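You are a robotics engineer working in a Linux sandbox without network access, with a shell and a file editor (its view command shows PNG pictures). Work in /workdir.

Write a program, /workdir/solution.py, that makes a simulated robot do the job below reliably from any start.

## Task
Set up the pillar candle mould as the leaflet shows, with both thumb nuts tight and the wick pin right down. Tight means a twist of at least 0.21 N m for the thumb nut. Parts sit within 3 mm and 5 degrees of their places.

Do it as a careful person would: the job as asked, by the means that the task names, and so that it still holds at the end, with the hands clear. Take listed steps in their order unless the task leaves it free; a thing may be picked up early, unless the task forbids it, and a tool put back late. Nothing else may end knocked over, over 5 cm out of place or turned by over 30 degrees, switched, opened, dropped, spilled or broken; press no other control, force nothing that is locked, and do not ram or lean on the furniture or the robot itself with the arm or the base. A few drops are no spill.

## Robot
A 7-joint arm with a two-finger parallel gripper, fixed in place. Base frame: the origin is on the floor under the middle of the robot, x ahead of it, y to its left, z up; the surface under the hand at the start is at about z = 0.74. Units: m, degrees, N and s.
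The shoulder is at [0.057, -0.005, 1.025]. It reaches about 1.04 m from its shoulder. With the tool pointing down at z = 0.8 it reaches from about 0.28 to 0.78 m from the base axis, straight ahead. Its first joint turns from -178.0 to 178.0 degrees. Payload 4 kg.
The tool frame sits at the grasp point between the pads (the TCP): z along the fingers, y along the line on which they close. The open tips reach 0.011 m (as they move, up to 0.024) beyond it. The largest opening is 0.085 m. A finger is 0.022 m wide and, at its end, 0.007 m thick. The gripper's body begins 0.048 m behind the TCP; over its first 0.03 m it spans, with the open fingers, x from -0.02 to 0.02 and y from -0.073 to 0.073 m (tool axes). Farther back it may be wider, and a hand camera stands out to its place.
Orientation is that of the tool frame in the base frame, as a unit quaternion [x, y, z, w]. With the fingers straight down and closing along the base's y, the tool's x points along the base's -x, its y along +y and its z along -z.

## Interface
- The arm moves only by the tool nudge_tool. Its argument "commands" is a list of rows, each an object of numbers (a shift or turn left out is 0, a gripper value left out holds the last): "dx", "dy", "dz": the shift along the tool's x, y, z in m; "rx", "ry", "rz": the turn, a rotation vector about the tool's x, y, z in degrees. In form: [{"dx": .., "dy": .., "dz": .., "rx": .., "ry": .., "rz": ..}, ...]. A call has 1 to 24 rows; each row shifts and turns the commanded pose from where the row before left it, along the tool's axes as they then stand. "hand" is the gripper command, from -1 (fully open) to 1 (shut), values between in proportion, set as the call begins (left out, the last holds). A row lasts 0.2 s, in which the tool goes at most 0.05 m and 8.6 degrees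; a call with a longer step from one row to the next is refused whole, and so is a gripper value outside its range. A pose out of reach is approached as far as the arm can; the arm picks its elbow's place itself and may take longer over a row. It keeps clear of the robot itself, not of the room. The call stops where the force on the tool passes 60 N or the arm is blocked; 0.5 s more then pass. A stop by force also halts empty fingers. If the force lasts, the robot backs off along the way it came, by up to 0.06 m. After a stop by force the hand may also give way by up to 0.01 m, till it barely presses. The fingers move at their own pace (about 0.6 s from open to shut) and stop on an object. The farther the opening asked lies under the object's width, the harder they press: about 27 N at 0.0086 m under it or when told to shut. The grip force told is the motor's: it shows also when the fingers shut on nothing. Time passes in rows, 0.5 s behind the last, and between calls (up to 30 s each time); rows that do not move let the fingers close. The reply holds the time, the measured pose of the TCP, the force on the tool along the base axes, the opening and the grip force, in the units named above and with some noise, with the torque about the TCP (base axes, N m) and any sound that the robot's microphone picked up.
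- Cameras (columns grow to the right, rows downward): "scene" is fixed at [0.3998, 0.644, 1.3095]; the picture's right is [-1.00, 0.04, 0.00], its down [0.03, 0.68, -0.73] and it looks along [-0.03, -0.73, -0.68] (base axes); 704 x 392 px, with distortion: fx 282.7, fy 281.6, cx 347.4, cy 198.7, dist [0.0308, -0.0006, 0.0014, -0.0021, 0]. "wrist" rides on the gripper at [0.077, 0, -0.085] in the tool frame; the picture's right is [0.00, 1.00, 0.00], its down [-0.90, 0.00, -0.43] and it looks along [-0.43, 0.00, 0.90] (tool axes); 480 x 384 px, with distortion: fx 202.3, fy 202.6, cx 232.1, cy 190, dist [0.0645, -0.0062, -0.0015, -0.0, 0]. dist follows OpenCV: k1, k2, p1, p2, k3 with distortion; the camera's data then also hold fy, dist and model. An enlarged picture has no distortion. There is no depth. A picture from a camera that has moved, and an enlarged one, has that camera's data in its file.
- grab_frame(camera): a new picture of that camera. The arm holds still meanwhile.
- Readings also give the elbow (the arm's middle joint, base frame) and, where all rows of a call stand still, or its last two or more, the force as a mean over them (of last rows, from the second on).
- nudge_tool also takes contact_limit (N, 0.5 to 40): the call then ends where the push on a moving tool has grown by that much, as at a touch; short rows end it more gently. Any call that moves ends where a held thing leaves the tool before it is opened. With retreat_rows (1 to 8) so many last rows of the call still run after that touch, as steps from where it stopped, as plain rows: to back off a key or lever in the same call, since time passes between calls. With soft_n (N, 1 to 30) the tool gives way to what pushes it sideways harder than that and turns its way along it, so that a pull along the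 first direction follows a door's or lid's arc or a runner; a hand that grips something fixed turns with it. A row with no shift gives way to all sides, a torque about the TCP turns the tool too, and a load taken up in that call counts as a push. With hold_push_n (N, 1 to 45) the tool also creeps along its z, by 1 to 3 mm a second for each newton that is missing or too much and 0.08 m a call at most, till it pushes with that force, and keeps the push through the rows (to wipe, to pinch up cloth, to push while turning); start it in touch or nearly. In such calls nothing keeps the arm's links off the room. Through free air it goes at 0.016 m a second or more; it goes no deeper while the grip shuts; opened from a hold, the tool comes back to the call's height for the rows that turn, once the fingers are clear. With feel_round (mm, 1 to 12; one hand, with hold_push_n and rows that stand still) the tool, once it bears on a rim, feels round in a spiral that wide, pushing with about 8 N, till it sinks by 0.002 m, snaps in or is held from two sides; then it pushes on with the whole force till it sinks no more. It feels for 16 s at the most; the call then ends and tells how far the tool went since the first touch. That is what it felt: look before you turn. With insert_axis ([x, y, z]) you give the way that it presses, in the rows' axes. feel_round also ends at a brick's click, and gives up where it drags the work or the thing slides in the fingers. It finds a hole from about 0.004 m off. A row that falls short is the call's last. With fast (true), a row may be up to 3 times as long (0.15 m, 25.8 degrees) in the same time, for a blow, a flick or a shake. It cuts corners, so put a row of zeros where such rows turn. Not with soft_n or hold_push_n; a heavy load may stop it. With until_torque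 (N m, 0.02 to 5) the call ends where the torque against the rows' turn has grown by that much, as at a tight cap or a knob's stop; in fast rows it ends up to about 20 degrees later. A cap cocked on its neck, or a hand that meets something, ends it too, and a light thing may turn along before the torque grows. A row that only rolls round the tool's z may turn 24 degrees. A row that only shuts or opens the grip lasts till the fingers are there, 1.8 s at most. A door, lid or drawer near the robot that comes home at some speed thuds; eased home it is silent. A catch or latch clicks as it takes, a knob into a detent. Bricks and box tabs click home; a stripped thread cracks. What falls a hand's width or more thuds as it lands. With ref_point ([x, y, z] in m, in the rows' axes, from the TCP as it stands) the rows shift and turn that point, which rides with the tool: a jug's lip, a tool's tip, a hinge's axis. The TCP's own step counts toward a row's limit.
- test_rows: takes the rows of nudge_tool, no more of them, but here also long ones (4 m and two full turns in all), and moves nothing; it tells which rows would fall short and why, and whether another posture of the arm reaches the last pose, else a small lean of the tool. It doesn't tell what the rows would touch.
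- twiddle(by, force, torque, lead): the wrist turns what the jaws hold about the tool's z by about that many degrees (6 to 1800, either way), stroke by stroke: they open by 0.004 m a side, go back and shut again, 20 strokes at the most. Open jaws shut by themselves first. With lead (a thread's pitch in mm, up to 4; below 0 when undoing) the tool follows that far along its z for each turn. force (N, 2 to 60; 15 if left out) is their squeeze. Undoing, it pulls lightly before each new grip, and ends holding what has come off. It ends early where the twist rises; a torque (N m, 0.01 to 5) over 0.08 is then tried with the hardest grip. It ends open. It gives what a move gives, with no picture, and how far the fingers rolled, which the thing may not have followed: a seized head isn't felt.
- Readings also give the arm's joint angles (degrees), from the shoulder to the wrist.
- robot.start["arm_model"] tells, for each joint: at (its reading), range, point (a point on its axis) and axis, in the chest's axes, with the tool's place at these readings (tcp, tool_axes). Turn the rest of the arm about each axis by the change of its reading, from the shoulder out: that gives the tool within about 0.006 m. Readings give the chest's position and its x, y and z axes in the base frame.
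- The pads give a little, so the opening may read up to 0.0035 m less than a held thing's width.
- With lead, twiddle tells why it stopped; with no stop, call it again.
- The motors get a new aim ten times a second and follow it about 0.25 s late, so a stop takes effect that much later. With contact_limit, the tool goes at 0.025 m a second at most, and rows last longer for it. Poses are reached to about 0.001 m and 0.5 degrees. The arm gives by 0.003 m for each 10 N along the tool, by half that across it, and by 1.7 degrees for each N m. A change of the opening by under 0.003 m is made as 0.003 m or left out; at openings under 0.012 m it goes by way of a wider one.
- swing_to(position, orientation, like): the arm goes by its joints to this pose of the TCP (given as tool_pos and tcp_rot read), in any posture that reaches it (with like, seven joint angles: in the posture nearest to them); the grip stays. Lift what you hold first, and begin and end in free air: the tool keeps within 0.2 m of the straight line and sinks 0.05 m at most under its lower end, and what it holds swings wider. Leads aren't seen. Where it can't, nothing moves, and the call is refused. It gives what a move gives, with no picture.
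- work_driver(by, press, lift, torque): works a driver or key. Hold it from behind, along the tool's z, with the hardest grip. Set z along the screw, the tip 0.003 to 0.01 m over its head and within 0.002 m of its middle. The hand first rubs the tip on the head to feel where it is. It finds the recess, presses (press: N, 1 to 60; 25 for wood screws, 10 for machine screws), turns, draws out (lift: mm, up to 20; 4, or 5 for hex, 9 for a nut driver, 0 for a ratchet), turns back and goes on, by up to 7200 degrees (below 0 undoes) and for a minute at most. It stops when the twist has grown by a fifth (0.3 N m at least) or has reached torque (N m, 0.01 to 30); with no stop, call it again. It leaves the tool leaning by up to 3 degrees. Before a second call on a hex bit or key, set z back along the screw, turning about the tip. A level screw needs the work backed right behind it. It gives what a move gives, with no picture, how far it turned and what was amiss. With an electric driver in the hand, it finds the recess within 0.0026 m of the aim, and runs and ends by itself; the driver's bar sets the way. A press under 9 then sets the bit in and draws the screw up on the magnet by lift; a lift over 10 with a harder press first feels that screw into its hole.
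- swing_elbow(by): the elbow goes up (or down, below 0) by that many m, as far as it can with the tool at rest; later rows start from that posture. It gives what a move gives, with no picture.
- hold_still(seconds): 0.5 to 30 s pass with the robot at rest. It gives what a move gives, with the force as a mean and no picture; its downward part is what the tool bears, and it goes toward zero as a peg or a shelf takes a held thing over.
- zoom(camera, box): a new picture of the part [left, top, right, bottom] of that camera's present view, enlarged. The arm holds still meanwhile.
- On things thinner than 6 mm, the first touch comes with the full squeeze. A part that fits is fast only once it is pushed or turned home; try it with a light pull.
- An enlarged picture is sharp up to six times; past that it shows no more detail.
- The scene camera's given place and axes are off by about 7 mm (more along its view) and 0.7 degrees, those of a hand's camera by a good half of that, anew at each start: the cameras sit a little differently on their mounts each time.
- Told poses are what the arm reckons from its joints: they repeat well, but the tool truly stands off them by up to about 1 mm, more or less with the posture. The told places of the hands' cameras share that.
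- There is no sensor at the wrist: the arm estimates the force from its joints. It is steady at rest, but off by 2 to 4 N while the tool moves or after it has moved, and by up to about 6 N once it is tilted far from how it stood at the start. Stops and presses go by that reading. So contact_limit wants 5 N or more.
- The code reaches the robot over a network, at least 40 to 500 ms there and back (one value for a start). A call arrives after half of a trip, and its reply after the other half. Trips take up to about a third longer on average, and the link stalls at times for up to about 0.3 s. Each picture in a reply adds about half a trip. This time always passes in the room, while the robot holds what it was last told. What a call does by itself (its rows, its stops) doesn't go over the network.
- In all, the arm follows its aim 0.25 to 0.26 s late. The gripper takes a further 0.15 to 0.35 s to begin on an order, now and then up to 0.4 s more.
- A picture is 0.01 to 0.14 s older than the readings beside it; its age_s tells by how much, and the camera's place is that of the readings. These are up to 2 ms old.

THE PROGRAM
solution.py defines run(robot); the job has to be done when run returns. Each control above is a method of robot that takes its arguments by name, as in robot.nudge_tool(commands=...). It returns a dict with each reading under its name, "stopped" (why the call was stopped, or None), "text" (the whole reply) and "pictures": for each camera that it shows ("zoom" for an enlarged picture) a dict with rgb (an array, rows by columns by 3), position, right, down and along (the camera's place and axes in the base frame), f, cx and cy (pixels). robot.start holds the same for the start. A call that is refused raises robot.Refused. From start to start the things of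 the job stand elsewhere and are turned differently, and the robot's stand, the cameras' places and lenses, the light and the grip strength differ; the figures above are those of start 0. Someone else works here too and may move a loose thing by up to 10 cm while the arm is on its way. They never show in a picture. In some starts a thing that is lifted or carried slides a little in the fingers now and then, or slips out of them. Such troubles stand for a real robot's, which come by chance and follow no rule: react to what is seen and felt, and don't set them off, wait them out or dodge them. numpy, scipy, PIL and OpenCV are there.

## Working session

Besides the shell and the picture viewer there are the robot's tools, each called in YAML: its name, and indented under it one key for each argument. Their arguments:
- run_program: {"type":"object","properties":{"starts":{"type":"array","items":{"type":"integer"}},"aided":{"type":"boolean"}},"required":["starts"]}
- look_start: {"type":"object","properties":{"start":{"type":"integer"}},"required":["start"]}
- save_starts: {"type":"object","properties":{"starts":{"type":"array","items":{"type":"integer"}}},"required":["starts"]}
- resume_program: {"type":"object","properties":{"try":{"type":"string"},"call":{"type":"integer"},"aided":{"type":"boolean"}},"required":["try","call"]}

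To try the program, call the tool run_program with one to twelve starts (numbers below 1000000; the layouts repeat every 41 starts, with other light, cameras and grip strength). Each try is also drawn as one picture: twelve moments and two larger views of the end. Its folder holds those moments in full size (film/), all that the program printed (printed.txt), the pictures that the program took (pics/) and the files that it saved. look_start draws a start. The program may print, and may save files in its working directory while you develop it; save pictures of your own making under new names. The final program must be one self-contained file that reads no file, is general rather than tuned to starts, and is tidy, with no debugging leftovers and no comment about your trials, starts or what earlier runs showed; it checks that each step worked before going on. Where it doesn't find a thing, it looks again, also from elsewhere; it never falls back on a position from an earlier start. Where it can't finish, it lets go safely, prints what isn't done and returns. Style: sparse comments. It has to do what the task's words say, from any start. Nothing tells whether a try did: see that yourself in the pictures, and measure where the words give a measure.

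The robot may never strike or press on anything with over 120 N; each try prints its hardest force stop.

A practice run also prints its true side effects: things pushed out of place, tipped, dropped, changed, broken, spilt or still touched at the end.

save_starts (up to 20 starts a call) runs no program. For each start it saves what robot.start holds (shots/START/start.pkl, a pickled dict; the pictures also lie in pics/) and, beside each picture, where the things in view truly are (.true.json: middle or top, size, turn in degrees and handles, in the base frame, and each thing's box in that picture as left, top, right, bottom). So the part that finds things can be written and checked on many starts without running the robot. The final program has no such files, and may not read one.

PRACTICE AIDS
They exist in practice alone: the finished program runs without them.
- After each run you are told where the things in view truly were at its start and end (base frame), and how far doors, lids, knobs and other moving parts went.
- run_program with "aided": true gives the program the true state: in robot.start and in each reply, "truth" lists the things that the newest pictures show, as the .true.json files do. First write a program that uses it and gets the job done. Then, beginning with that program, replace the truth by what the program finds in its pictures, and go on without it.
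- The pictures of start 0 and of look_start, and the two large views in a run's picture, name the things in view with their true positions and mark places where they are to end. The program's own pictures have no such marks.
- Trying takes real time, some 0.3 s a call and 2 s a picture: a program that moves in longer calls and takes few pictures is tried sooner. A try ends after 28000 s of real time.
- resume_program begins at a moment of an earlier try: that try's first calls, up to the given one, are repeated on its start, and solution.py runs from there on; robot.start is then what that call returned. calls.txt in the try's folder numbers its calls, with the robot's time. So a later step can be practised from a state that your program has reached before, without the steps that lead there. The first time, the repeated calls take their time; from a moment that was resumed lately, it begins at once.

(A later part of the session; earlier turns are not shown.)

```bash
cd /workdir && cat src/55_bench.py src/58_arm.py src/60_eyes.py
```

```text
class Setback(Exception):
    """A step went wrong and can be tried again."""


class Trouble(Exception):
    """The job cannot go on."""


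class Thing:
    """A part. Its seat is where it is fitted, in the foot's axes; a lost part keeps its last known pose."""

    def __init__(self, shape):
        self.shape, self.pose, self.seat = shape, None, None
        self.lost, self.finished = True, False

    def skin(self):
        return apply(self.pose, self.shape.skin())


class Bench:
    """What is known of the things on the table."""

    def __init__(self):
        self.things = [Thing(shape) for shape in (FOOT, PLUG, COLLAR, NUT, NUT, BLOCK, PIN, CLIP, CLIP, BRIDGE, HALF, HALF)]
        self.foot = self.things[0]
        self.leaflet = Thing(LEAFLET)
        self.ground = None

    def known(self, without=None):
        return [t for t in self.things if t is not without and not t.lost and (t.seat is None or not self.foot.lost)]

    def fitted(self, shape=None):
        return [t for t in self.things if t.seat is not None and shape in (None, t.shape)]

    def loose(self, shape):
        return [t for t in self.things if t.seat is None and t.shape is shape]

    def around(self, thing):
        return [(t.shape, t.pose) for t in self.known(thing) if apart(t.pose, thing.pose) < 0.2]

    def cloud(self, without):
        return np.vstack([t.skin() for t in self.known(without) + [self.leaflet]])

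    def put(self, thing, pose):
        """Notes where a thing is; what is fitted to the foot goes with it."""
        if thing is self.foot and thing.pose is not None:
            pose = min(twins(FOOT, pose), key=lambda T: angle_between(T, thing.pose))
            for part in self.fitted():
                part.pose = pose @ inv(thing.pose) @ part.pose
        thing.pose, thing.lost = pose, False

    def taken(self, shape, pose):
        """Whether a known thing fills the room that a part would have at this pose."""
        skin = apply(pose, shape.skin())
        return any(gap([(t.shape, t.pose)], skin) < -0.003 or norm(t.skin().mean(0) - skin.mean(0)) < 0.012
                   for t in self.known())

    def free_spots(self, thing):
        """Clear places, among the places where parts have lain, that the arm reaches well; the best first."""
        hull = cv2.convexHull(self.ground)
        xs, ys = (np.arange(a, b, 0.02) for a, b in zip(self.ground.min(0), self.ground.max(0)))
        grid = np.array([p for p in itertools.product(xs, ys) if cv2.pointPolygonTest(hull, tuple(map(float, p)), True) > 0])
        room = cKDTree(self.cloud(thing)[:, :2]).query(grid)[0]
        merit = np.minimum(room, 0.1) - 0.3 * np.maximum(abs(norm(grid - SHOULDER[:2]) - 0.5) - 0.06, 0)
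        spots = []
        for _ in range(3):
            spots.append(grid[merit.argmax()])
            merit[norm(grid - spots[-1]) < 0.06] = -np.inf
        return spots


class Arm:
    """Moves the tool to absolute poses, and keeps the newest readings and what the hand holds.

    The robot takes steps from its commanded pose and does not tell it, so aim keeps an estimate of that pose.
    """

    def __init__(self, robot):
        self.robot = robot
        self.held = self.grasp = None
        self.read(robot.start)
        self.aim, self.samples = self.pose.copy(), 1

    def read(self, reply):
        self.pose = shift(*reply['tool_pos'])
        self.pose[:3, :3] = Rotation.from_quat(reply['tcp_rot']).as_matrix()
        self.opening = reply['gripper_width']
        self.force = np.array(reply['force'])  #DEV
        self.joints = reply['joint angles']
        if self.held:
            self.held.pose = self.pose @ inv(self.grasp.tool)
        return reply

    def send(self, name, **options):
        try:
            return self.read(getattr(self.robot, name)(**options))
        except self.robot.Refused as reason:
            self.aim, self.samples = self.pose.copy(), 1
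            raise Setback(f'the robot refused a move: {reason}') from None

    def call(self, name, **options):
        """Runs a control after which the commanded pose is not known."""
        reply = self.send(name, **options)
        self.aim, self.samples = self.pose.copy(), 1
        return reply

    def side(self):
        return 1 if self.joints[6] > 0 else -1

    def path(self, start, goal, step, swing=8.4):
        """Poses along a straight line, rolling the way round that the last joint allows."""
        first = roll(start)
        if abs(first) > 120 and first * self.joints[6] < 0:
            first -= 360 * np.sign(first)
        spin = roll(goal) - first + azimuth(wrist(goal)) - azimuth(wrist(start))
        if angle_between(start, goal) < 30 and abs(spin) > 180:
            spin = wrap(spin)
        rest = Rotation.from_matrix((turn('z', spin) @ start)[:3, :3].T @ goal[:3, :3]).as_rotvec()
        way = goal[:3, 3] - start[:3, 3]
        count = int(max(1, np.ceil(norm(way) / step), np.ceil((abs(spin) + np.degrees(norm(rest))) / swing)))
        poses = []
        for part in np.arange(1, count + 1) / count:
            T = turn('z', spin * part) @ start @ twists(np.r_[0, 0, 0, rest * part])[0]
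            T[:3, 3] = start[:3, 3] + way * part
            poses.append(T)
        return poses

    def row(self, goal):
        """The step from the aim to a pose, rounded as the robot rounds it."""
        step = untwist(inv(self.aim) @ goal)
        step, spin = step[:3].round(4), np.degrees(step[3:]).round(2)
        self.aim = self.aim @ twists(np.r_[step, np.radians(spin)])[0]
        return dict(zip(('dx', 'dy', 'dz', 'rx', 'ry', 'rz'), np.r_[step, spin].tolist()))

    def follow(self, poses, **options):
        """Runs through the poses; returns why it stopped, or None."""
        for first in range(0, len(poses), 24):
            rows = [self.row(T) for T in poses[first:first + 24]]
            reply = self.send('nudge_tool', commands=rows, **options)
            miss, stopped = untwist(inv(self.aim) @ self.pose), reply['stopped']
            if not stopped and (OUT_OF_REACH in reply['text'] or not options and (norm(miss[:3]) > 0.008 or norm(miss[3:]) > 0.05)):
                stopped = OUT_OF_REACH
            if stopped or 'hold_push_n' in options:
                self.aim, self.samples = self.pose.copy(), 1
            elif not options and first + 24 >= len(poses):
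                self.samples = min(self.samples + 1, 6)
                self.aim = self.aim @ twists(miss / self.samples)[0]
            if self.held and self.opening < self.grasp.width / 2:
                self.held.lost, name, self.held = True, self.held.shape.name, None
                raise Setback(f'the {name} slipped out of the fingers')
            if stopped:
                note('stopped', stopped[:60], self.force)  #DEV
                return stopped
        return None

    def move(self, *goals, step=0.048, **options):
        poses = []
        for goal in goals:
            poses += self.path(poses[-1] if poses else self.aim, goal, step)
        return self.follow(poses, **options)

    def bottom(self, tool):
        """The lowest point of the hand and its load with the tool at this pose."""
        load = [lowest(self.held.shape, tool @ inv(self.grasp.tool))] if self.held else []
        return min([lowest(draw_hand(self.opening), tool), lowest(FITTINGS, tool)] + load)

    def aloft(self, tool):
        return raised(tool, max(0.0, CARRY - self.bottom(tool)))

    def ascent(self, tool):
        bottom = self.bottom(tool)
        return climb(tool, bottom) if bottom < CARRY - 0.004 else []

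    def route(self, goal):
        up, down = [self.aim] + self.ascent(self.aim), self.ascent(goal)[::-1] + [goal]
        corners = up + [self.aloft(T) for T in self.path(up[-1], down[0], 0.04, 7.5)[:-1]] + down
        return [pulled_in(T) for T in corners[1:]]

    def travel(self, goal):
        """Goes to a pose by way of a height that clears everything on the table."""
        stopped = self.move(*self.route(goal))
        if stopped == OUT_OF_REACH:
            self.rise(0.06)
            self.unfold(pulled_in(raised(self.aloft(goal), 0.06)))
            stopped = self.move(*self.route(goal))
        if stopped:
            raise Setback(f'the arm was stopped on its way: {stopped}')

    def rise(self, beyond=0.0):
        self.move(*self.ascent(self.aim), step=0.021)
        if beyond:
            self.move(pulled_in(raised(self.aim, beyond)))

    def grip(self, opening):
        self.send('nudge_tool', commands=[{}], hand=float(np.clip(1 - 2 * opening / FULL_OPENING, -1, 1)))

    def release(self):
        self.held = None
        self.grip(self.grasp.open)

    def unfold(self, goal):
        """Swings to a pose with the elbow on top."""
        posture = [azimuth(wrist(goal)), 20, 0, 80, 0, 80, roll(goal)]
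        self.call('swing_to', position=goal[:3, 3].tolist(), like=[float(q) for q in posture],
                  orientation=Rotation.from_matrix(goal[:3, :3]).as_quat().tolist())


AREA = (0.2, -0.42), (0.98, 0.62)
IN_BLOCK = shift(z=0.0062)
MATCH = 0.52
IN_VIEW = 50


class Eyes:
    """Finds and measures things with the wrist camera."""

    def __init__(self, robot, arm, bench):
        self.robot, self.arm, self.bench = robot, arm, bench
        self.lens = robot.start['pictures']['wrist']
        u, _, vt = np.linalg.svd(np.array([self.lens[axis] for axis in ('right', 'down', 'along')]).T)
        self.camera = inv(arm.pose) @ np.vstack([np.c_[u @ vt, self.lens['position']], [0, 0, 0, 1]])

    def zoom(self, box):
        picture = self.robot.zoom(camera='wrist', box=[int(round(v)) for v in box])['pictures']['zoom']
        return View(picture, self.arm.pose, self.arm.opening, self.camera)

    def look(self, points, margin=0.005):
        """An enlarged picture of the points."""
        d = apply(inv(self.arm.pose @ self.camera), points)
        d[:, 2] = np.maximum(d[:, 2], 0.02)
        x = d[:, :2] / d[:, 2:]
        x = x * (1 + self.lens['dist'][0] * np.minimum((x * x).sum(1, keepdims=True), 3))
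        size = np.array(self.lens['rgb'].shape[1::-1])
        pixels = np.clip(x * self.lens['f'] + [self.lens['cx'], self.lens['cy']], 0, size)
        extent = np.ptp(pixels, axis=0) + 2 * margin * self.lens['f'] / np.median(d[:, 2])
        half = size * np.clip((extent / size).max(), 1 / 6, 0.9) / 2
        middle = np.clip((pixels.min(0) + pixels.max(0)) / 2, half, size - half)
        return self.zoom(np.r_[middle - half, middle + half])

    def fit(self, thing, span, views=None):
        views, pivot = views or [self.look(thing.skin(), (span[0] + 2) * MM)], level_frame(thing.shape, thing.pose)
        if not thing.shape.period and lean(thing.pose) < 5:
            span = (*span[:5], 0)
        if thing.shape is PIN and standing(thing.pose):
            span, pivot = (*span[:3], 3, 3, 0), thing.pose @ shift(z=0.12)
        fit = Fit(thing.shape, thing.pose, views, span, self.bench.around(thing), pivot)
        show(fit, 'see')  #DEV
        if fit.quality < MATCH + 0.1 and not span[2]:
            freer = Fit(thing.shape, thing.pose, views, (*span[:2], 2, *span[3:]), self.bench.around(thing), pivot)
            show(freer, 'freer')  #DEV
            if freer.quality > fit.quality + 0.1:
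                return freer
        return fit

    def fit_held(self, span, views):
        """Fits the held part about the pads; the axes are those of the tool without its tilt."""
        arm, thing = self.arm, self.arm.held
        tilt = np.degrees(np.arctan2(arm.pose[2, 0], -arm.pose[2, 2]))
        pivot = arm.pose @ shift(z=tip_reach(arm.opening) - 0.008) @ turn('y', -tilt)
        dent = max(0.0, 1 - (arm.opening + MM) / arm.grasp.width) if thing.shape is PLUG else 0.0
        squash = np.diag([1 + dent / 4, 1 - dent, 1, 1])
        fit = Fit(thing.shape, thing.pose @ squash, views, span, self.bench.around(thing), pivot)
        show(fit, 'held')  #DEV
        fit.pose = fit.pose @ inv(squash)
        return fit

    def sight(self, thing, tool):
        """How many of a thing's edge points the camera would see with the tool at this pose."""
        view = View(self.lens, tool, self.arm.opening, self.camera)
        return len(visible_edges(thing.shape, thing.pose, view, self.bench.around(thing))[0])

    def face(self, thing):
        """Goes to where the camera sees most of a thing."""
        tools = [self.vantage(thing.skin().mean(0), side, 0.18, back) for side in range(-135, 136, 45) for back in (0, 0.05)]
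        self.arm.travel(max(tools, key=lambda T: np.log(self.sight(thing, T) + 1) - abs(roll(T) - roll(self.arm.pose)) / 900))

    def measure(self, thing, span):
        """Takes a thing's pose from a new picture, or finds that it is no longer there."""
        fit = self.fit(thing, span)
        if fit.quality < MATCH:
            thing.lost = True
            raise Setback(f'the {thing.shape.name} is not where it was')
        self.bench.put(thing, fit.pose)

    def glance(self, thing, span):
        """Measures a thing if it is in view."""
        if self.sight(thing, self.arm.pose) >= IN_VIEW:
            self.measure(thing, span)

    def inspect(self, thing, span):
        """Measures a thing, from elsewhere if it is not in view."""
        if self.sight(thing, self.arm.pose) < IN_VIEW:
            self.face(thing)
        self.measure(thing, span)

    def vantage(self, point, side, height, back=0.0):
        """A tool pose from which the camera looks down at a point, leaning outwards if that is far."""
        for slant in range(0, 50, 5):
            tool = self.arm.aloft(shift(*point[:2], TABLE) @ turn('z', azimuth(point)) @ turn('y', -slant) @ turn('z', side)
                                  @ shift(back - 0.06, 0, height) @ turn('x', 180))
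            if stretch(tool) < REACH - 0.01:
                break
        return pulled_in(tool)

    def wide_views(self):
        return [self.zoom((0, 10, 256, 215)), self.zoom((224, 10, 480, 215))]

    def sweep(self, radius, side):
        views = []
        for angle in side * np.arange(-42, 43, 14.0) + 12 - 6 * side:
            spot = SHOULDER[:2] + radius * np.array([np.cos(np.radians(angle)), np.sin(np.radians(angle))])
            self.arm.travel(pulled_in(self.arm.aloft(hand_down((*spot, TABLE + 0.28), angle + 90 * side))))
            views += self.wide_views()
        return views

    def circle(self, point):
        views = []
        for side in self.arm.side() * np.array([100, 0, -100]):
            self.arm.travel(self.vantage(point, side, 0.26, 0.03))
            views += self.wide_views()
        return views

    def guesses(self, shape, plan, fallen):
        """Likely poses of a part, as (score, pose); a part that may have fallen can lie any way, also on the foot."""
        rests = [np.eye(4)] * (shape is not PIN) + [rest for rest, _, _ in shape.rests if fallen]
        poses = [entry for rest in rests for entry in plan.candidates(shape, rest)]
        foot, block = self.bench.foot, self.bench.loose(BLOCK)[0]
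        if fallen and not foot.lost:
            poses += [(score, T) for rest in rests for score, T in plan.candidates(shape, rest, FOOT.levels[0])
                      if apart(T, foot.pose) < 0.09]
        poses = [(score, T) for score, T in poses if score > 0.1 and not self.bench.taken(shape, T)]
        return poses + [(1, block.pose @ IN_BLOCK)] if shape is PIN and not block.lost else poses

    def recognise(self, thing, plan, fallen):
        """Takes the best match for a lost thing in a plan of the table, if there is one."""
        shape, best, found = thing.shape, 0, None
        for score, guess in self.guesses(shape, plan, fallen):
            views = [v for v in plan.views if v.shows(v.project(apply(guess, shape.skin())), -10).mean() > 0.2]
            others = [(t.shape, t.pose) for t in self.bench.known() if apart(t.pose, guess) < 0.2]
            span, pivot = (5, 5, 0, 0, 0, 10 if shape.period else 0), level_frame(shape, guess)
            if lean(guess) > 45:
                span = (5, 5, 1, 12 if shape is HALF else 0, 0, 10)
            elif shape is PIN:
                span, pivot = (1, 1, 0, 3, 3, 0), guess
            fit = Fit(shape, guess, views, span, others, pivot)
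            note('match', shape.name, score, fit.quality, fit.count, fit.pose)  #DEV
            merit = np.sqrt(score) * (fit.quality - 0.45) * fit.count
            if fit.quality > MATCH and merit > best:
                best, found = merit, fit
        if found:
            show(found, 'found')  #DEV
            thing.seat, thing.finished = None, False
            self.bench.put(thing, found.pose)

    def recognise_all(self, views, area, fallen):
        plan = Plan(views, *area)
        for thing in self.bench.things:
            if thing.lost:
                self.recognise(thing, plan, fallen)
        return not any(thing.lost for thing in self.bench.things)

    def calibrate(self):
        """Finds how the camera really sits on the hand from pictures of the open fingertips; tells if it could."""
        arm, points = self.arm, FINGERTIPS.points
        arm.grip(FULL_OPENING)
        views = [self.look(apply(arm.pose, points[side * points[:, 1] > 0]), 0.009) for side in (-1, 1)]
        for view in views:
            view.hand = FINGERTIPS
        seen = arm.pose
        for span in ((12, 12, 14, 0, 0, 0), (3, 3, 3, 2, 2, 2), (1, 1, 1, 1, 1, 1)):
            fit = Fit(FINGERTIPS, seen, views, span)
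            seen = fit.pose
        note('calibration', fit.quality, inv(arm.pose) @ seen)  #DEV
        if fit.quality > 0.7:
            self.camera = inv(seen) @ arm.pose @ self.camera
        return fit.quality > 0.7

    def survey(self):
        side, calibrated = self.arm.side(), False
        for radius in (0.58, 0.45, 0.66):
            self.arm.unfold(hand_down((0.5, 0.1 - 0.35 * side, TABLE + 0.28), 60 * side))
            calibrated = calibrated or self.calibrate()
            views = self.sweep(radius, side)
            if calibrated and self.recognise_all(views, AREA, False):
                self.bench.leaflet.pose = Plan(views, *AREA).leaflet()
                self.bench.ground = np.float32([t.pose[:2, 3] for t in self.bench.things])
                return
            side = -side
        raise Trouble('not found: ' + ', '.join(t.shape.name for t in self.bench.things if t.lost))

    def find_lost(self):
        """Looks for what is lost: at its last place, round that, then all over the table."""
        thing = next(t for t in self.bench.things if t.lost)
        self.face(thing)
        fit = self.fit(thing, (6, 6, 0, 0, 0, 6))
        if fit.quality > MATCH + 0.08:
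            self.bench.put(thing, fit.pose)
            return
        if thing.shape is PIN:
            self.bench.loose(BLOCK)[0].lost = True
        point = thing.skin().mean(0)
        if self.recognise_all(self.circle(point), (point[:2] - 0.22, point[:2] + 0.22), True):
            return
        for radius in (0.58, 0.45):
            if self.recognise_all(self.sweep(radius, self.arm.side()), AREA, True):
                return
        raise Trouble('not found: ' + ', '.join(t.shape.name for t in self.bench.things if t.lost))
```

```bash
cd /workdir && cat src/70_job.py; cat dev/x_topple.py; cat dev/ed.py
```

```text
# Where each part goes, in the foot's axes (a nut: where its thread starts), in the leaflet's order.
SEATS = {
    PLUG: [shift(z=0.016)],
    HALF: [turn('z', a) @ shift(x=-0.0002, z=0.020) for a in (0, 180)],
    CLIP: [turn('z', a) @ shift(y=0.0402, z=0.016) for a in (0, 180)],
    COLLAR: [shift(z=0.0928)],
    BRIDGE: [shift(z=0.1137)],
    NUT: [shift(x=x, z=0.133) for x in (-0.06, 0.06)],
    PIN: [shift(z=0.0263)],
}
# How far over its seat a part first meets the work, and which fitted part it has to be lined up with.
ENTRY = {PLUG: 0.0105, HALF: 0.080, CLIP: 0.084, COLLAR: 0.0072, BRIDGE: 0.0263, NUT: 0.007, PIN: 0.1094}
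GUIDE = {CLIP: HALF, COLLAR: HALF, PIN: BRIDGE}
# Spans for a held part that has sunk or swung between the pads.
SUNK, SWUNG = (0, 0.6, 4, 0.7, 1.2, 1.5), (7, 0.5, 10, 1, 20, 1)
PROBES = (0, 0), (1.1, 0), (-1.1, 0), (0, 1.4), (0, -1.4)
BRIDGE_TOP = 0.1257
BLOCK_DEPTH = 0.0333
PITCH = 1.25
TORQUES = 0.29, 0.29, 0.25, 0.225
SLACK = 0.0018
STUD_REACH = 0.698


def stud_reach(foot):
    return max(norm((foot @ seat)[:2, 3] - SHOULDER[:2]) for seat in SEATS[NUT])


def lift_of(shape, pose):
    """How far a part has to go straight up before it is free."""
    if not standing(pose):
        return 0.01
    if pose[2, 3] > TABLE + 0.012:
        return ENTRY[shape] + 0.003
    return BLOCK_DEPTH + 0.005 if shape is PIN else 0.01


class Job:
    def __init__(self, robot):
        self.robot, self.arm, self.bench = robot, Arm(robot), Bench()
        self.eyes = Eyes(robot, self.arm, self.bench)
        self.foot = self.bench.foot
        self.finishing = {PLUG: self.press, HALF: self.square, CLIP: self.square, NUT: self.tighten, PIN: self.press}

    # Taking and leaving

    def reach_for(self, thing, grasp, level=None):
        """Brings the open fingers round a part, looking on the way whether it is still there."""
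        arm, eyes = self.arm, self.eyes
        arm.rise()
        arm.grip(grasp.open)
        arm.travel(pulled_in(arm.aloft(thing.pose @ grasp.tool)))
        eyes.glance(thing, (6, 6, 0, 0, 0, 6))
        tool = thing.pose @ grasp.tool
        hover = (level or thing.skin()[:, 2].max()) + 0.008 - arm.bottom(tool)
        arm.move(*[T for T in arm.ascent(tool)[::-1] if T[2, 3] > tool[2, 3] + hover], pulled_in(raised(tool, hover)))
        eyes.glance(thing, (3, 3, 0, 0, 0, 3))
        tool = thing.pose @ grasp.tool
        arm.move(pulled_in(raised(tool, hover - 0.005)))
        arm.move(raised(tool, 0.0008), step=0.003, contact_limit=8)
        note('down', arm.pose[:3, 3] - tool[:3, 3], arm.force)  #DEV
        if norm(arm.pose[:3, 3] - tool[:3, 3]) > 0.003:
            raise Setback(f'the fingers did not get round the {thing.shape.name}')

    def take_hold(self, thing, grasp, level=None):
        arm = self.arm
        self.reach_for(thing, grasp, level)
        arm.grasp = copy.copy(grasp)
        arm.grip(0)
        note('grip', arm.opening, arm.force)  #DEV
        if abs(arm.opening - grasp.width) > 0.0045:
            thing.lost = True
            arm.release()
            raise Setback(f'the fingers missed the {thing.shape.name}')
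        arm.held, arm.grasp.tool = thing, inv(thing.pose) @ arm.pose

    def measure_hold(self, *spans):
        """Finds how the part lies in the fingers, and tells if it could.

        One picture tells depth poorly, so a freer fit counts only where it is clearly better.
        """
        arm, thing = self.arm, self.arm.held
        views = [self.eyes.look(thing.skin(), 0.012)]
        first, *freer = (self.eyes.fit_held(span, views) for span in spans or (SUNK, SWUNG))
        best = max([first] + [fit for fit in freer if fit.quality > first.quality + 0.1], key=lambda fit: fit.quality)
        if best.quality < MATCH:
            fits = [self.eyes.fit_held(span, views) for span in ((4, 3, 4, 3, 4, 20), (12, 1, 16, 0, 40, 0), (8, 3, 10, 10, 25, 12))]
            best = max([best] + [fit for fit in fits if fit.quality > best.quality + 0.1], key=lambda fit: fit.quality)
        if best.quality > 0.42:
            thing.pose, arm.grasp.tool = best.pose, inv(best.pose) @ arm.pose
        return best.quality > 0.42

    def pick(self, thing, plan):
        arm = self.arm
        grasp, thing.pose, _ = plan
        self.take_hold(thing, grasp)
        sway = 2 if thing.shape is PIN else 0 if standing(thing.pose) else 4
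        if not self.measure_hold((2, 2, 0, sway, sway, 4)):
            thing.lost = True
            arm.release()
            raise Setback(f'the {thing.shape.name} is not gripped as planned')
        arm.move(raised(arm.aim, lift_of(thing.shape, thing.pose)), step=0.01)

    def places(self, thing, upright):
        """Clear poses to leave a part in, standing or lying."""
        shape = thing.shape
        if upright and shape is PIN:
            return twins(PIN, self.bench.loose(BLOCK)[0].pose @ IN_BLOCK)
        rests = [np.eye(4)] if upright else [T for rest, _, _ in shape.rests if lean(rest) > 45 for T in twins(shape, rest)]
        return [shift(*spot, TABLE) @ turn('z', a) @ rest
                for spot in self.bench.free_spots(thing) for a in range(0, 360, 30) for rest in rests]

    def plan_move(self, thing, pose, goals):
        lifts = [lift_of(thing.shape, T) for T in [pose] + goals[:1]]
        return goals and plan_transfer(thing.shape, pose, goals, self.bench.cloud(thing), lifts)

    def choose_place(self, thing):
        """Where to leave the held part: upright if that can be done, and so that the next move can be made from there."""
        shape, cloud = thing.shape, self.bench.cloud(thing)
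        for upright in (True, False):
            options = [(access_cost(shape, T, self.arm.grasp, cloud, lift_of(shape, T), 0.5), T) for T in self.places(thing, upright)]
            poses = [T for cost, T in sorted(options, key=lambda option: option[0]) if cost < np.inf]
            onward = self.seat_poses(shape) if upright else self.places(thing, True)
            if poses:
                return next((T for T in poses[:12] if self.plan_move(thing, T, onward)), poses[0])
        raise Trouble(f'there is no room to set the {shape.name} down')

    def set_down(self):
        arm, thing = self.arm, self.arm.held
        arm.rise()
        pose = self.choose_place(thing)
        lift = lift_of(thing.shape, pose)
        arm.travel(pulled_in(raised(pose, lift + 0.025) @ arm.grasp.tool))
        known = self.measure_hold()
        if known and thing.shape is PIN and standing(pose):
            block = self.bench.loose(BLOCK)[0]
            self.eyes.glance(block, (4, 4, 0, 0, 0, 4))
            pose[:2, 3] = block.pose[:2, 3]
            if not self.push_home(pose, BLOCK_DEPTH):
                raise Setback('the pin does not go into its block')
        else:
            arm.move(raised(pose, 0.008 if known else 0.03) @ arm.grasp.tool)
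            arm.move(raised(pose, -0.004 if known else -0.015) @ arm.grasp.tool, step=0.002, contact_limit=6)
            note('set down', inv(pose) @ thing.pose, arm.force)  #DEV
        arm.release()
        thing.pose, thing.lost = pose, not known
        arm.move(pulled_in(raised(arm.aim, 0.03)), step=0.01)
        arm.rise()

    def move_aside(self, things):
        """Takes the first of the things that can be gripped to a clear place, and stands it up if it has fallen."""
        for thing in things:
            if thing.shape in (FOOT, BLOCK) or thing.seat is not None or thing.shape is PIN and standing(thing.pose):
                continue
            for upright in (True,) if standing(thing.pose) else (True, False):
                plan = self.plan_move(thing, thing.pose, self.places(thing, upright))
                if plan:
                    self.pick(thing, plan)
                    self.set_down()
                    return
        raise Trouble(f'the {things[0].shape.name} cannot be gripped where it is')

    def plan_slide(self):
        """The least shift of the foot that lets the hand stand over both studs, and the things in its way."""
        foot = self.foot
        others = [(t, t.skin()) for t in self.bench.known(foot) + [self.bench.leaflet] if t.seat is None]
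        options = []
        for dx, dy, a in itertools.product(np.arange(-0.12, 0.02, 0.004), np.arange(-0.04, 0.041, 0.01), range(-20, 21, 5)):
            way = apply(turn('z', azimuth(foot.pose[:3, 3])), np.array([dx, dy, 0]))
            goal = shift(*way) @ foot.pose @ turn('z', a)
            if stud_reach(goal) < STUD_REACH - 0.005:
                options.append((norm(way) + abs(a) * MM + (norm(way) > 0.042), goal))
        best = np.inf, None, None
        for cost, goal in sorted(options, key=lambda option: option[0]):
            if cost < best[0]:
                blocking = [t for t, skin in others if gap([(FOOT, goal)], skin) < 0.008]
                cost += sum(np.inf if t.shape in (BLOCK, PIN, LEAFLET) else 0.03 for t in blocking)
                best = min(best, (cost, goal, blocking), key=lambda option: option[0])
        if best[1] is None:
            raise Trouble('the foot is out of reach and there is no room to slide it')
        note('slide foot', best[1][:3, 3] - foot.pose[:3, 3], heading(inv(foot.pose) @ best[1]), [t.shape.name for t in best[2]])  #DEV
        return best[1:]

    def bring_foot_in(self):
        arm, foot = self.arm, self.foot
        goal, blocking = self.plan_slide()
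        if blocking:
            self.move_aside(blocking)
            return
        studs = foot.skin()[foot.skin()[:, 2] > TABLE + 0.03]
        self.take_hold(foot, plan_touch(FOOT, foot.pose, grasps(FOOT), np.vstack([self.bench.cloud(foot), studs])), TABLE + 0.026)
        way = goal[:3, 3] - foot.pose[:3, 3]
        arm.move(shift(*way / (norm(way) + MM) * 0.002) @ goal @ inv(foot.pose) @ arm.pose, step=0.002, contact_limit=30)
        arm.move(arm.pose)
        arm.release()
        arm.rise()
        self.eyes.inspect(foot, (6, 6, 0, 0, 0, 4))

    # Fitting

    def free_seats(self, shape):
        return [S for S in SEATS[shape]
                if not any(apart(S, t.seat) < 0.01 and (shape is not HALF or angle_between(S, t.seat) < 90)
                           for t in self.bench.fitted(shape))]

    def target(self, shape, seat):
        """A seat's pose, shifted to meet the parts that guide to it as they really stand."""
        goal = self.foot.pose @ seat
        mouth = raised(goal, ENTRY[shape])[:3, 3]
        offsets = [apply(t.pose @ inv(self.foot.pose @ t.seat), mouth) - mouth
                   for t in self.bench.fitted(GUIDE.get(shape, FOOT))]
        return shift(*np.mean(offsets, 0)[:2]) @ goal if offsets else goal

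    def measure_work(self, shape):
        self.eyes.glance(self.foot, (4, 4, 0, 0, 0, 2))
        guides = self.bench.fitted(GUIDE.get(shape, FOOT))
        if guides:
            points = np.vstack([t.skin() for t in guides])
            views = [self.eyes.look(points[points[:, 2] > points[:, 2].max() - 0.012])]
            for guide in guides:
                guide.pose = self.foot.pose @ guide.seat
            for guide in guides:
                fit = self.eyes.fit(guide, (1.5, 1.5, 0, 0, 0, 2), views)
                if fit.quality > MATCH:
                    guide.pose = fit.pose

    def push_home(self, goal, height):
        """Lowers the held part into its seat from a height, trying a little to each side where it catches."""
        arm, shape = self.arm, self.arm.held.shape
        mouth = height
        for x, y in PROBES:
            tool = goal @ shift(x * MM, y * MM) @ arm.grasp.tool
            arm.move(raised(tool, height + 0.003), step=0.004)
            for force in (7, 16):
                arm.move(raised(tool, -0.003), step=0.002, contact_limit=force)
                height = arm.pose[2, 3] - tool[2, 3]
                note('in', x, y, force, inv(goal)[:3, :3] @ (arm.pose[:3, 3] - tool[:3, 3]), arm.force)  #DEV
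                if height < 0.0018 or height > mouth - 0.004 or shape is PLUG:
                    break
            if height < (0.0045 if shape is CLIP else 0.0033):
                return True
            arm.move(raised(tool, height + 0.003), step=0.004)
        return False

    def lower_half(self, goal):
        """Takes a half down beside the plug and the other half, then in."""
        aside = goal @ shift(x=0.0027) @ self.arm.grasp.tool
        self.arm.move(raised(aside, ENTRY[HALF] + 0.003))
        return not self.arm.move(raised(aside, 0.013), step=0.004, contact_limit=8) and self.push_home(goal, 0.006)

    def insert(self, thing, seat):
        arm, shape = self.arm, thing.shape
        for _ in range(2):
            if not self.measure_hold():
                return False
            self.measure_work(shape)
            if access_cost(shape, self.foot.pose @ seat, arm.grasp, self.bench.cloud(thing), ENTRY[shape] + 0.003, 0) == np.inf:
                return False
            over = raised(self.target(shape, seat), ENTRY[shape] + 0.009) @ arm.grasp.tool
            arm.move(*[T for T in arm.ascent(over)[::-1] if T[2, 3] < arm.aim[2, 3] + 0.005], pulled_in(over))
            if not self.measure_hold():
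                return False
            goal = self.target(shape, seat)
            if self.lower_half(goal) if shape is HALF else self.push_home(goal, ENTRY[shape]):
                return True
            arm.move(raised(arm.aim, over[2, 3] - 0.006 - arm.aim[2, 3]), step=0.004)
            arm.rise()
        return False

    def check_seat(self, thing, seat):
        """Looks whether a part that was let go sits in its place."""
        thing.pose = self.foot.pose @ seat
        thing.seat = seat
        self.eyes.inspect(thing, (3, 3, 3 if thing.shape in (PLUG, PIN, NUT) else 0, 0, 0, 4))
        note('seated', thing.shape.name, inv(self.foot.pose @ seat) @ thing.pose)  #DEV
        if apart(thing.pose, self.foot.pose @ seat) > 0.004:
            thing.seat = None
            raise Setback(f'the {thing.shape.name} is not in its seat')

    def seat_poses(self, shape):
        return [T for S in self.free_seats(shape) for T in twins(shape, self.foot.pose @ S)]

    def fetch(self, shape):
        """Picks up a part so that it can be fitted, or else makes that easier."""
        things = sorted(self.bench.loose(shape), key=lambda t: (standing(t.pose), -apart(t.pose, shift(*SHOULDER))))
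        for thing in things if standing(things[0].pose) else ():
            plan = self.plan_move(thing, thing.pose, self.seat_poses(shape))
            if plan:
                self.pick(thing, plan)
                return
        self.move_aside(things[:1 + standing(things[0].pose)] + sorted(self.bench.known(), key=lambda t: apart(t.pose, things[0].pose))[1:4])

    def fit_held(self):
        arm, thing, shape = self.arm, self.arm.held, self.arm.held.shape
        _, goal = best_access(shape, self.seat_poses(shape), arm.grasp, self.bench.cloud(thing), ENTRY[shape] + 0.003, spare=0.6)
        if goal is None:
            self.set_down()
            return
        seat = inv(self.foot.pose) @ goal
        arm.travel(pulled_in(arm.aloft(goal @ arm.grasp.tool)))
        if not self.insert(thing, seat):
            self.set_down()
            raise Setback(f'the {shape.name} does not go into its seat')
        if shape is NUT and lean(arm.pose) < 2:
            arm.held, thing.seat = None, seat
            return
        arm.release()
        arm.move(pulled_in(raised(arm.aim, 0.04)), step=0.01)
        self.check_seat(thing, seat)

    # Finishing a fitted part

    def press(self, thing):
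        """Presses on the top of the plug or the pin with the fingertips, which also tells how high it stands."""
        arm, shape = self.arm, thing.shape
        top = np.array([0, 0, shape.levels[-1]])
        home = self.foot.pose @ thing.seat
        home[:2, 3] = apply(thing.pose, top)[:2]
        opening = 0.02 if shape is PLUG else 0.0
        tool = home @ plan_touch(shape, home, [Grasp(top, 0, tilt, opening, 0, 0) for tilt in (0, -8, 8, -16, 16)],
                                 self.bench.cloud(thing)).tool
        arm.travel(raised(tool, 0.016))
        arm.grip(opening)
        arm.move(raised(tool, 0.008))
        for options in ({'contact_limit': 25}, {'contact_limit': 40}, {'hold_push_n': 45}):
            if 'contact_limit' in options:
                arm.move(raised(tool, -0.016), step=0.001, **options)
            else:
                arm.follow([arm.aim] * 12, **options)
            proud = arm.pose[2, 3] - tool[2, 3]
            note('pressed', proud * 1000, arm.force)  #DEV
            arm.move(raised(tool, max(proud, 0) + 0.002), step=0.004)
            if proud < -0.0004:
                break
        arm.move(raised(tool, 0.016))
        if proud > 0.001:
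            raise Setback(f'the {shape.name} is not right down')

    def misfit(self, thing):
        """Looks from above how far a fitted part is shifted or turned, as a share of what is allowed."""
        thing.pose = self.foot.pose @ thing.seat
        self.eyes.inspect(thing, (3, 3, 0, 0, 0, 7))
        error = inv(self.foot.pose @ thing.seat) @ thing.pose
        note('misfit', thing.shape.name, error)  #DEV
        return max(norm(error[:2, 3]) / 0.003, abs(heading(error)) / 5)

    def view_work(self):
        side = np.clip(roll(self.arm.pose), -130, 130)
        self.arm.travel(self.eyes.vantage(self.foot.pose[:3, 3], side, 0.18))
        self.eyes.measure(self.foot, (4, 4, 0, 0, 0, 2))

    def square(self, thing):
        """Sets a half or a clip right in its place, where it has some play."""
        arm = self.arm
        for limit in (0.45, 0.6, 0.9):
            self.view_work()
            if self.misfit(thing) < limit:
                return
            grasp = plan_touch(thing.shape, thing.pose, grasps(thing.shape), self.bench.cloud(thing))
            self.take_hold(thing, grasp)
            goal = self.foot.pose @ thing.seat @ grasp.tool
            arm.move(raised(goal, arm.pose[2, 3] - goal[2, 3]), step=0.001, contact_limit=10)
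            arm.release()
            thing.pose = self.foot.pose @ thing.seat
        self.view_work()
        if self.misfit(thing) > 1:
            print(f'A {thing.shape.name} stays askew.')

    def slack(self, nut):
        """How far a nut stands over the bridge."""
        return nut.pose[2, 3] - self.foot.pose[2, 3] - BRIDGE_TOP

    def twiddle(self, nut, **options):
        arm = self.arm
        if apart(arm.pose, nut.pose) > 0.003 or arm.pose[2, 3] > nut.pose[2, 3] + 0.033 or lean(arm.pose) > 2:
            self.reach_for(nut, plan_touch(NUT, nut.pose, grasps(NUT)[:1], self.bench.cloud(nut)))
        reply = arm.call('twiddle', lead=PITCH, **options)
        nut.pose = raised(nut.pose, -min(reply['fingers rolled'] / 360 * PITCH * MM, self.slack(nut)))
        self.eyes.measure(nut, (2, 2, 5, 0, 0, 0))
        note('twiddle', options, reply['stopped'], reply['fingers rolled'], reply['strokes'], 'slack', self.slack(nut) * 1000, arm.pose[:3, 3] - nut.pose[:3, 3])  #DEV
        return reply

    def run_down(self, nut):
        """Spins a nut down to just over the bridge, which would rock on the collar if one side were pressed."""
        left = (nut.seat[2, 3] - BRIDGE_TOP) / MM / PITCH * 360
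        for _ in range(8):
            reply = self.twiddle(nut, by=min(1800, left, max(60, (self.slack(nut) / MM + 1) / PITCH * 360)))
            left -= reply['fingers rolled']
            if left < 30 or reply['stopped'] or self.slack(nut) < 0:
                if self.slack(nut) < SLACK:
                    return
                left = (self.slack(nut) / MM - 0.8) / PITCH * 360
        raise Trouble('a thumb nut does not run down its stud')

    def tighten(self, nut):
        for torque in TORQUES:
            if 'torque asked for' in (self.twiddle(nut, by=720, torque=torque)['stopped'] or ''):
                break
        else:
            raise Trouble('a thumb nut does not get tight')
        if self.slack(nut) > SLACK + 0.0007:
            raise Trouble('a thumb nut is stuck short of the bridge')

    # The whole

    def next_step(self):
        """Does the next thing that is due; tells if there was one."""
        bench = self.bench
        high_nuts = [t for t in bench.fitted(NUT) if not t.finished and self.slack(t) > SLACK]
        if bench.ground is None:
            self.eyes.survey()
        elif any(t.lost for t in bench.things):
            self.eyes.find_lost()
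        elif stud_reach(self.foot.pose) > STUD_REACH and not bench.fitted() and not self.arm.held:
            self.bring_foot_in()
        elif high_nuts:
            self.run_down(high_nuts[0])
        else:
            return self.follow_leaflet()
        return True

    def follow_leaflet(self):
        held = self.arm.held
        for shape in SEATS:
            due = [t for t in self.bench.fitted(shape) if shape in self.finishing and not t.finished]
            if held and held.shape is shape:
                self.fit_held()
            elif held and (due or self.bench.loose(shape)):
                self.set_down()
            elif self.bench.loose(shape):
                self.fetch(shape)
            elif due:
                thing = min(due, key=lambda t: apart(t.pose, self.arm.pose))
                self.finishing[shape](thing)
                thing.finished = True
            else:
                continue
            return True
        return False

    def assemble(self):
        setbacks = []
        for _ in range(120):
            checkpoint(self)  #DEV
            try:
                if not self.next_step():
                    return
            except Setback as setback:
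                note('SETBACK', setback)  #DEV
                setbacks.append(str(setback))
                if setbacks.count(setbacks[-1]) > 6:
                    raise Trouble(setback) from None
                print(f'Trying again: {setback}.')
        raise Trouble('the steps make no headway')

    def undone(self):
        """The parts that are not fitted or not finished."""
        return [t.shape.name for t in self.bench.things
                if t.shape in SEATS and (t.seat is None or t.lost or t.shape in self.finishing and not t.finished)]

    def withdraw(self):
        """Leaves what the hand holds on the table and takes the hand clear."""
        for _ in range(3):
            try:
                if self.arm.held:
                    self.set_down()
                self.arm.rise(0.06)
                return
            except (Setback, Trouble) as reason:
                print(f'While withdrawing: {reason}.')


def run(robot):
    job = Job(robot)
    restore(job)  #DEV
    try:
        job.assemble()
        print('The mould is set up.')
    except Trouble as trouble:
        print(f'Stopped: {trouble}. Not done: {", ".join(job.undone())}.')
    job.withdraw()


def topple(job, thing, tilt, height, dist):
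    arm = job.arm
    plan = job.plan_move(thing, thing.pose, job.places(thing, True))
    if thing.shape is PIN:
        plan = job.plan_move(thing, thing.pose, job.seat_poses(PIN))
    if not plan: return
    job.pick(thing, plan)
    spot = job.bench.free_spots(thing)[0]
    a = azimuth(spot)
    arm.rise()
    T = shift(*spot, TABLE + 0.1) @ turn('z', a) @ turn('y', -tilt) @ turn('z', dist) @ turn('x', 180)
    T = raised(T, TABLE + height - arm.bottom(T))
    arm.travel(T)
    arm.held = None
    arm.grip(min(0.085, arm.opening + 0.04))
    thing.lost = True
    arm.rise()


def run(robot):
    job = Job(robot)
    if not restore(job):
        job.eyes.survey()
        rng = np.random.default_rng(int(abs(robot.start['tool_pos'][0]) * 1e4))
        things = [job.bench.loose(s)[0] for s in TOPPLE]
        for thing in things:
            try:
                topple(job, thing, rng.uniform(25, 45), rng.uniform(0.01, 0.12), rng.uniform(-100, 100))
                checkpoint(job)
                for _ in range(7):
                    try:
                        if any(t.lost for t in job.bench.things): job.eyes.find_lost()
                        elif job.arm.held: job.set_down()
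                        elif not standing(thing.pose): job.move_aside([thing])
                        else:
                            job.eyes.inspect(thing, (4, 4, 0, 0, 0, 4)); print('stands', thing.shape.name); break
                    except Setback as s: print('setback', s); note('SETBACK', s)
                    checkpoint(job)
            except (Setback, Trouble) as s:
                print('trouble', s); note('TROUBLE', s); job.bench.things.remove(thing); job.arm.held = None
TOPPLE = (CLIP, HALF, PIN, NUT, COLLAR, PLUG)
def sub(f,a,b,cnt=1):
    f='/workdir/'+f; s=open(f).read(); assert s.count(a)>=1,(f,a[:70]); assert cnt==0 or s.count(a)==1,('many',f,a[:70]); open(f,'w').write(s.replace(a,b))
def cut(f,a,b,new=''):
    f='/workdir/'+f; s=open(f).read(); i=s.index(a); j=s.index(b,i) if b else len(s); open(f,'w').write(s[:i]+new+s[j:])
G,P,V,L,B,A,E,J=('src/'+n+'.py' for n in('10_geom','20_parts','30_vision','50_plan','55_bench','58_arm','60_eyes','70_job'))
```

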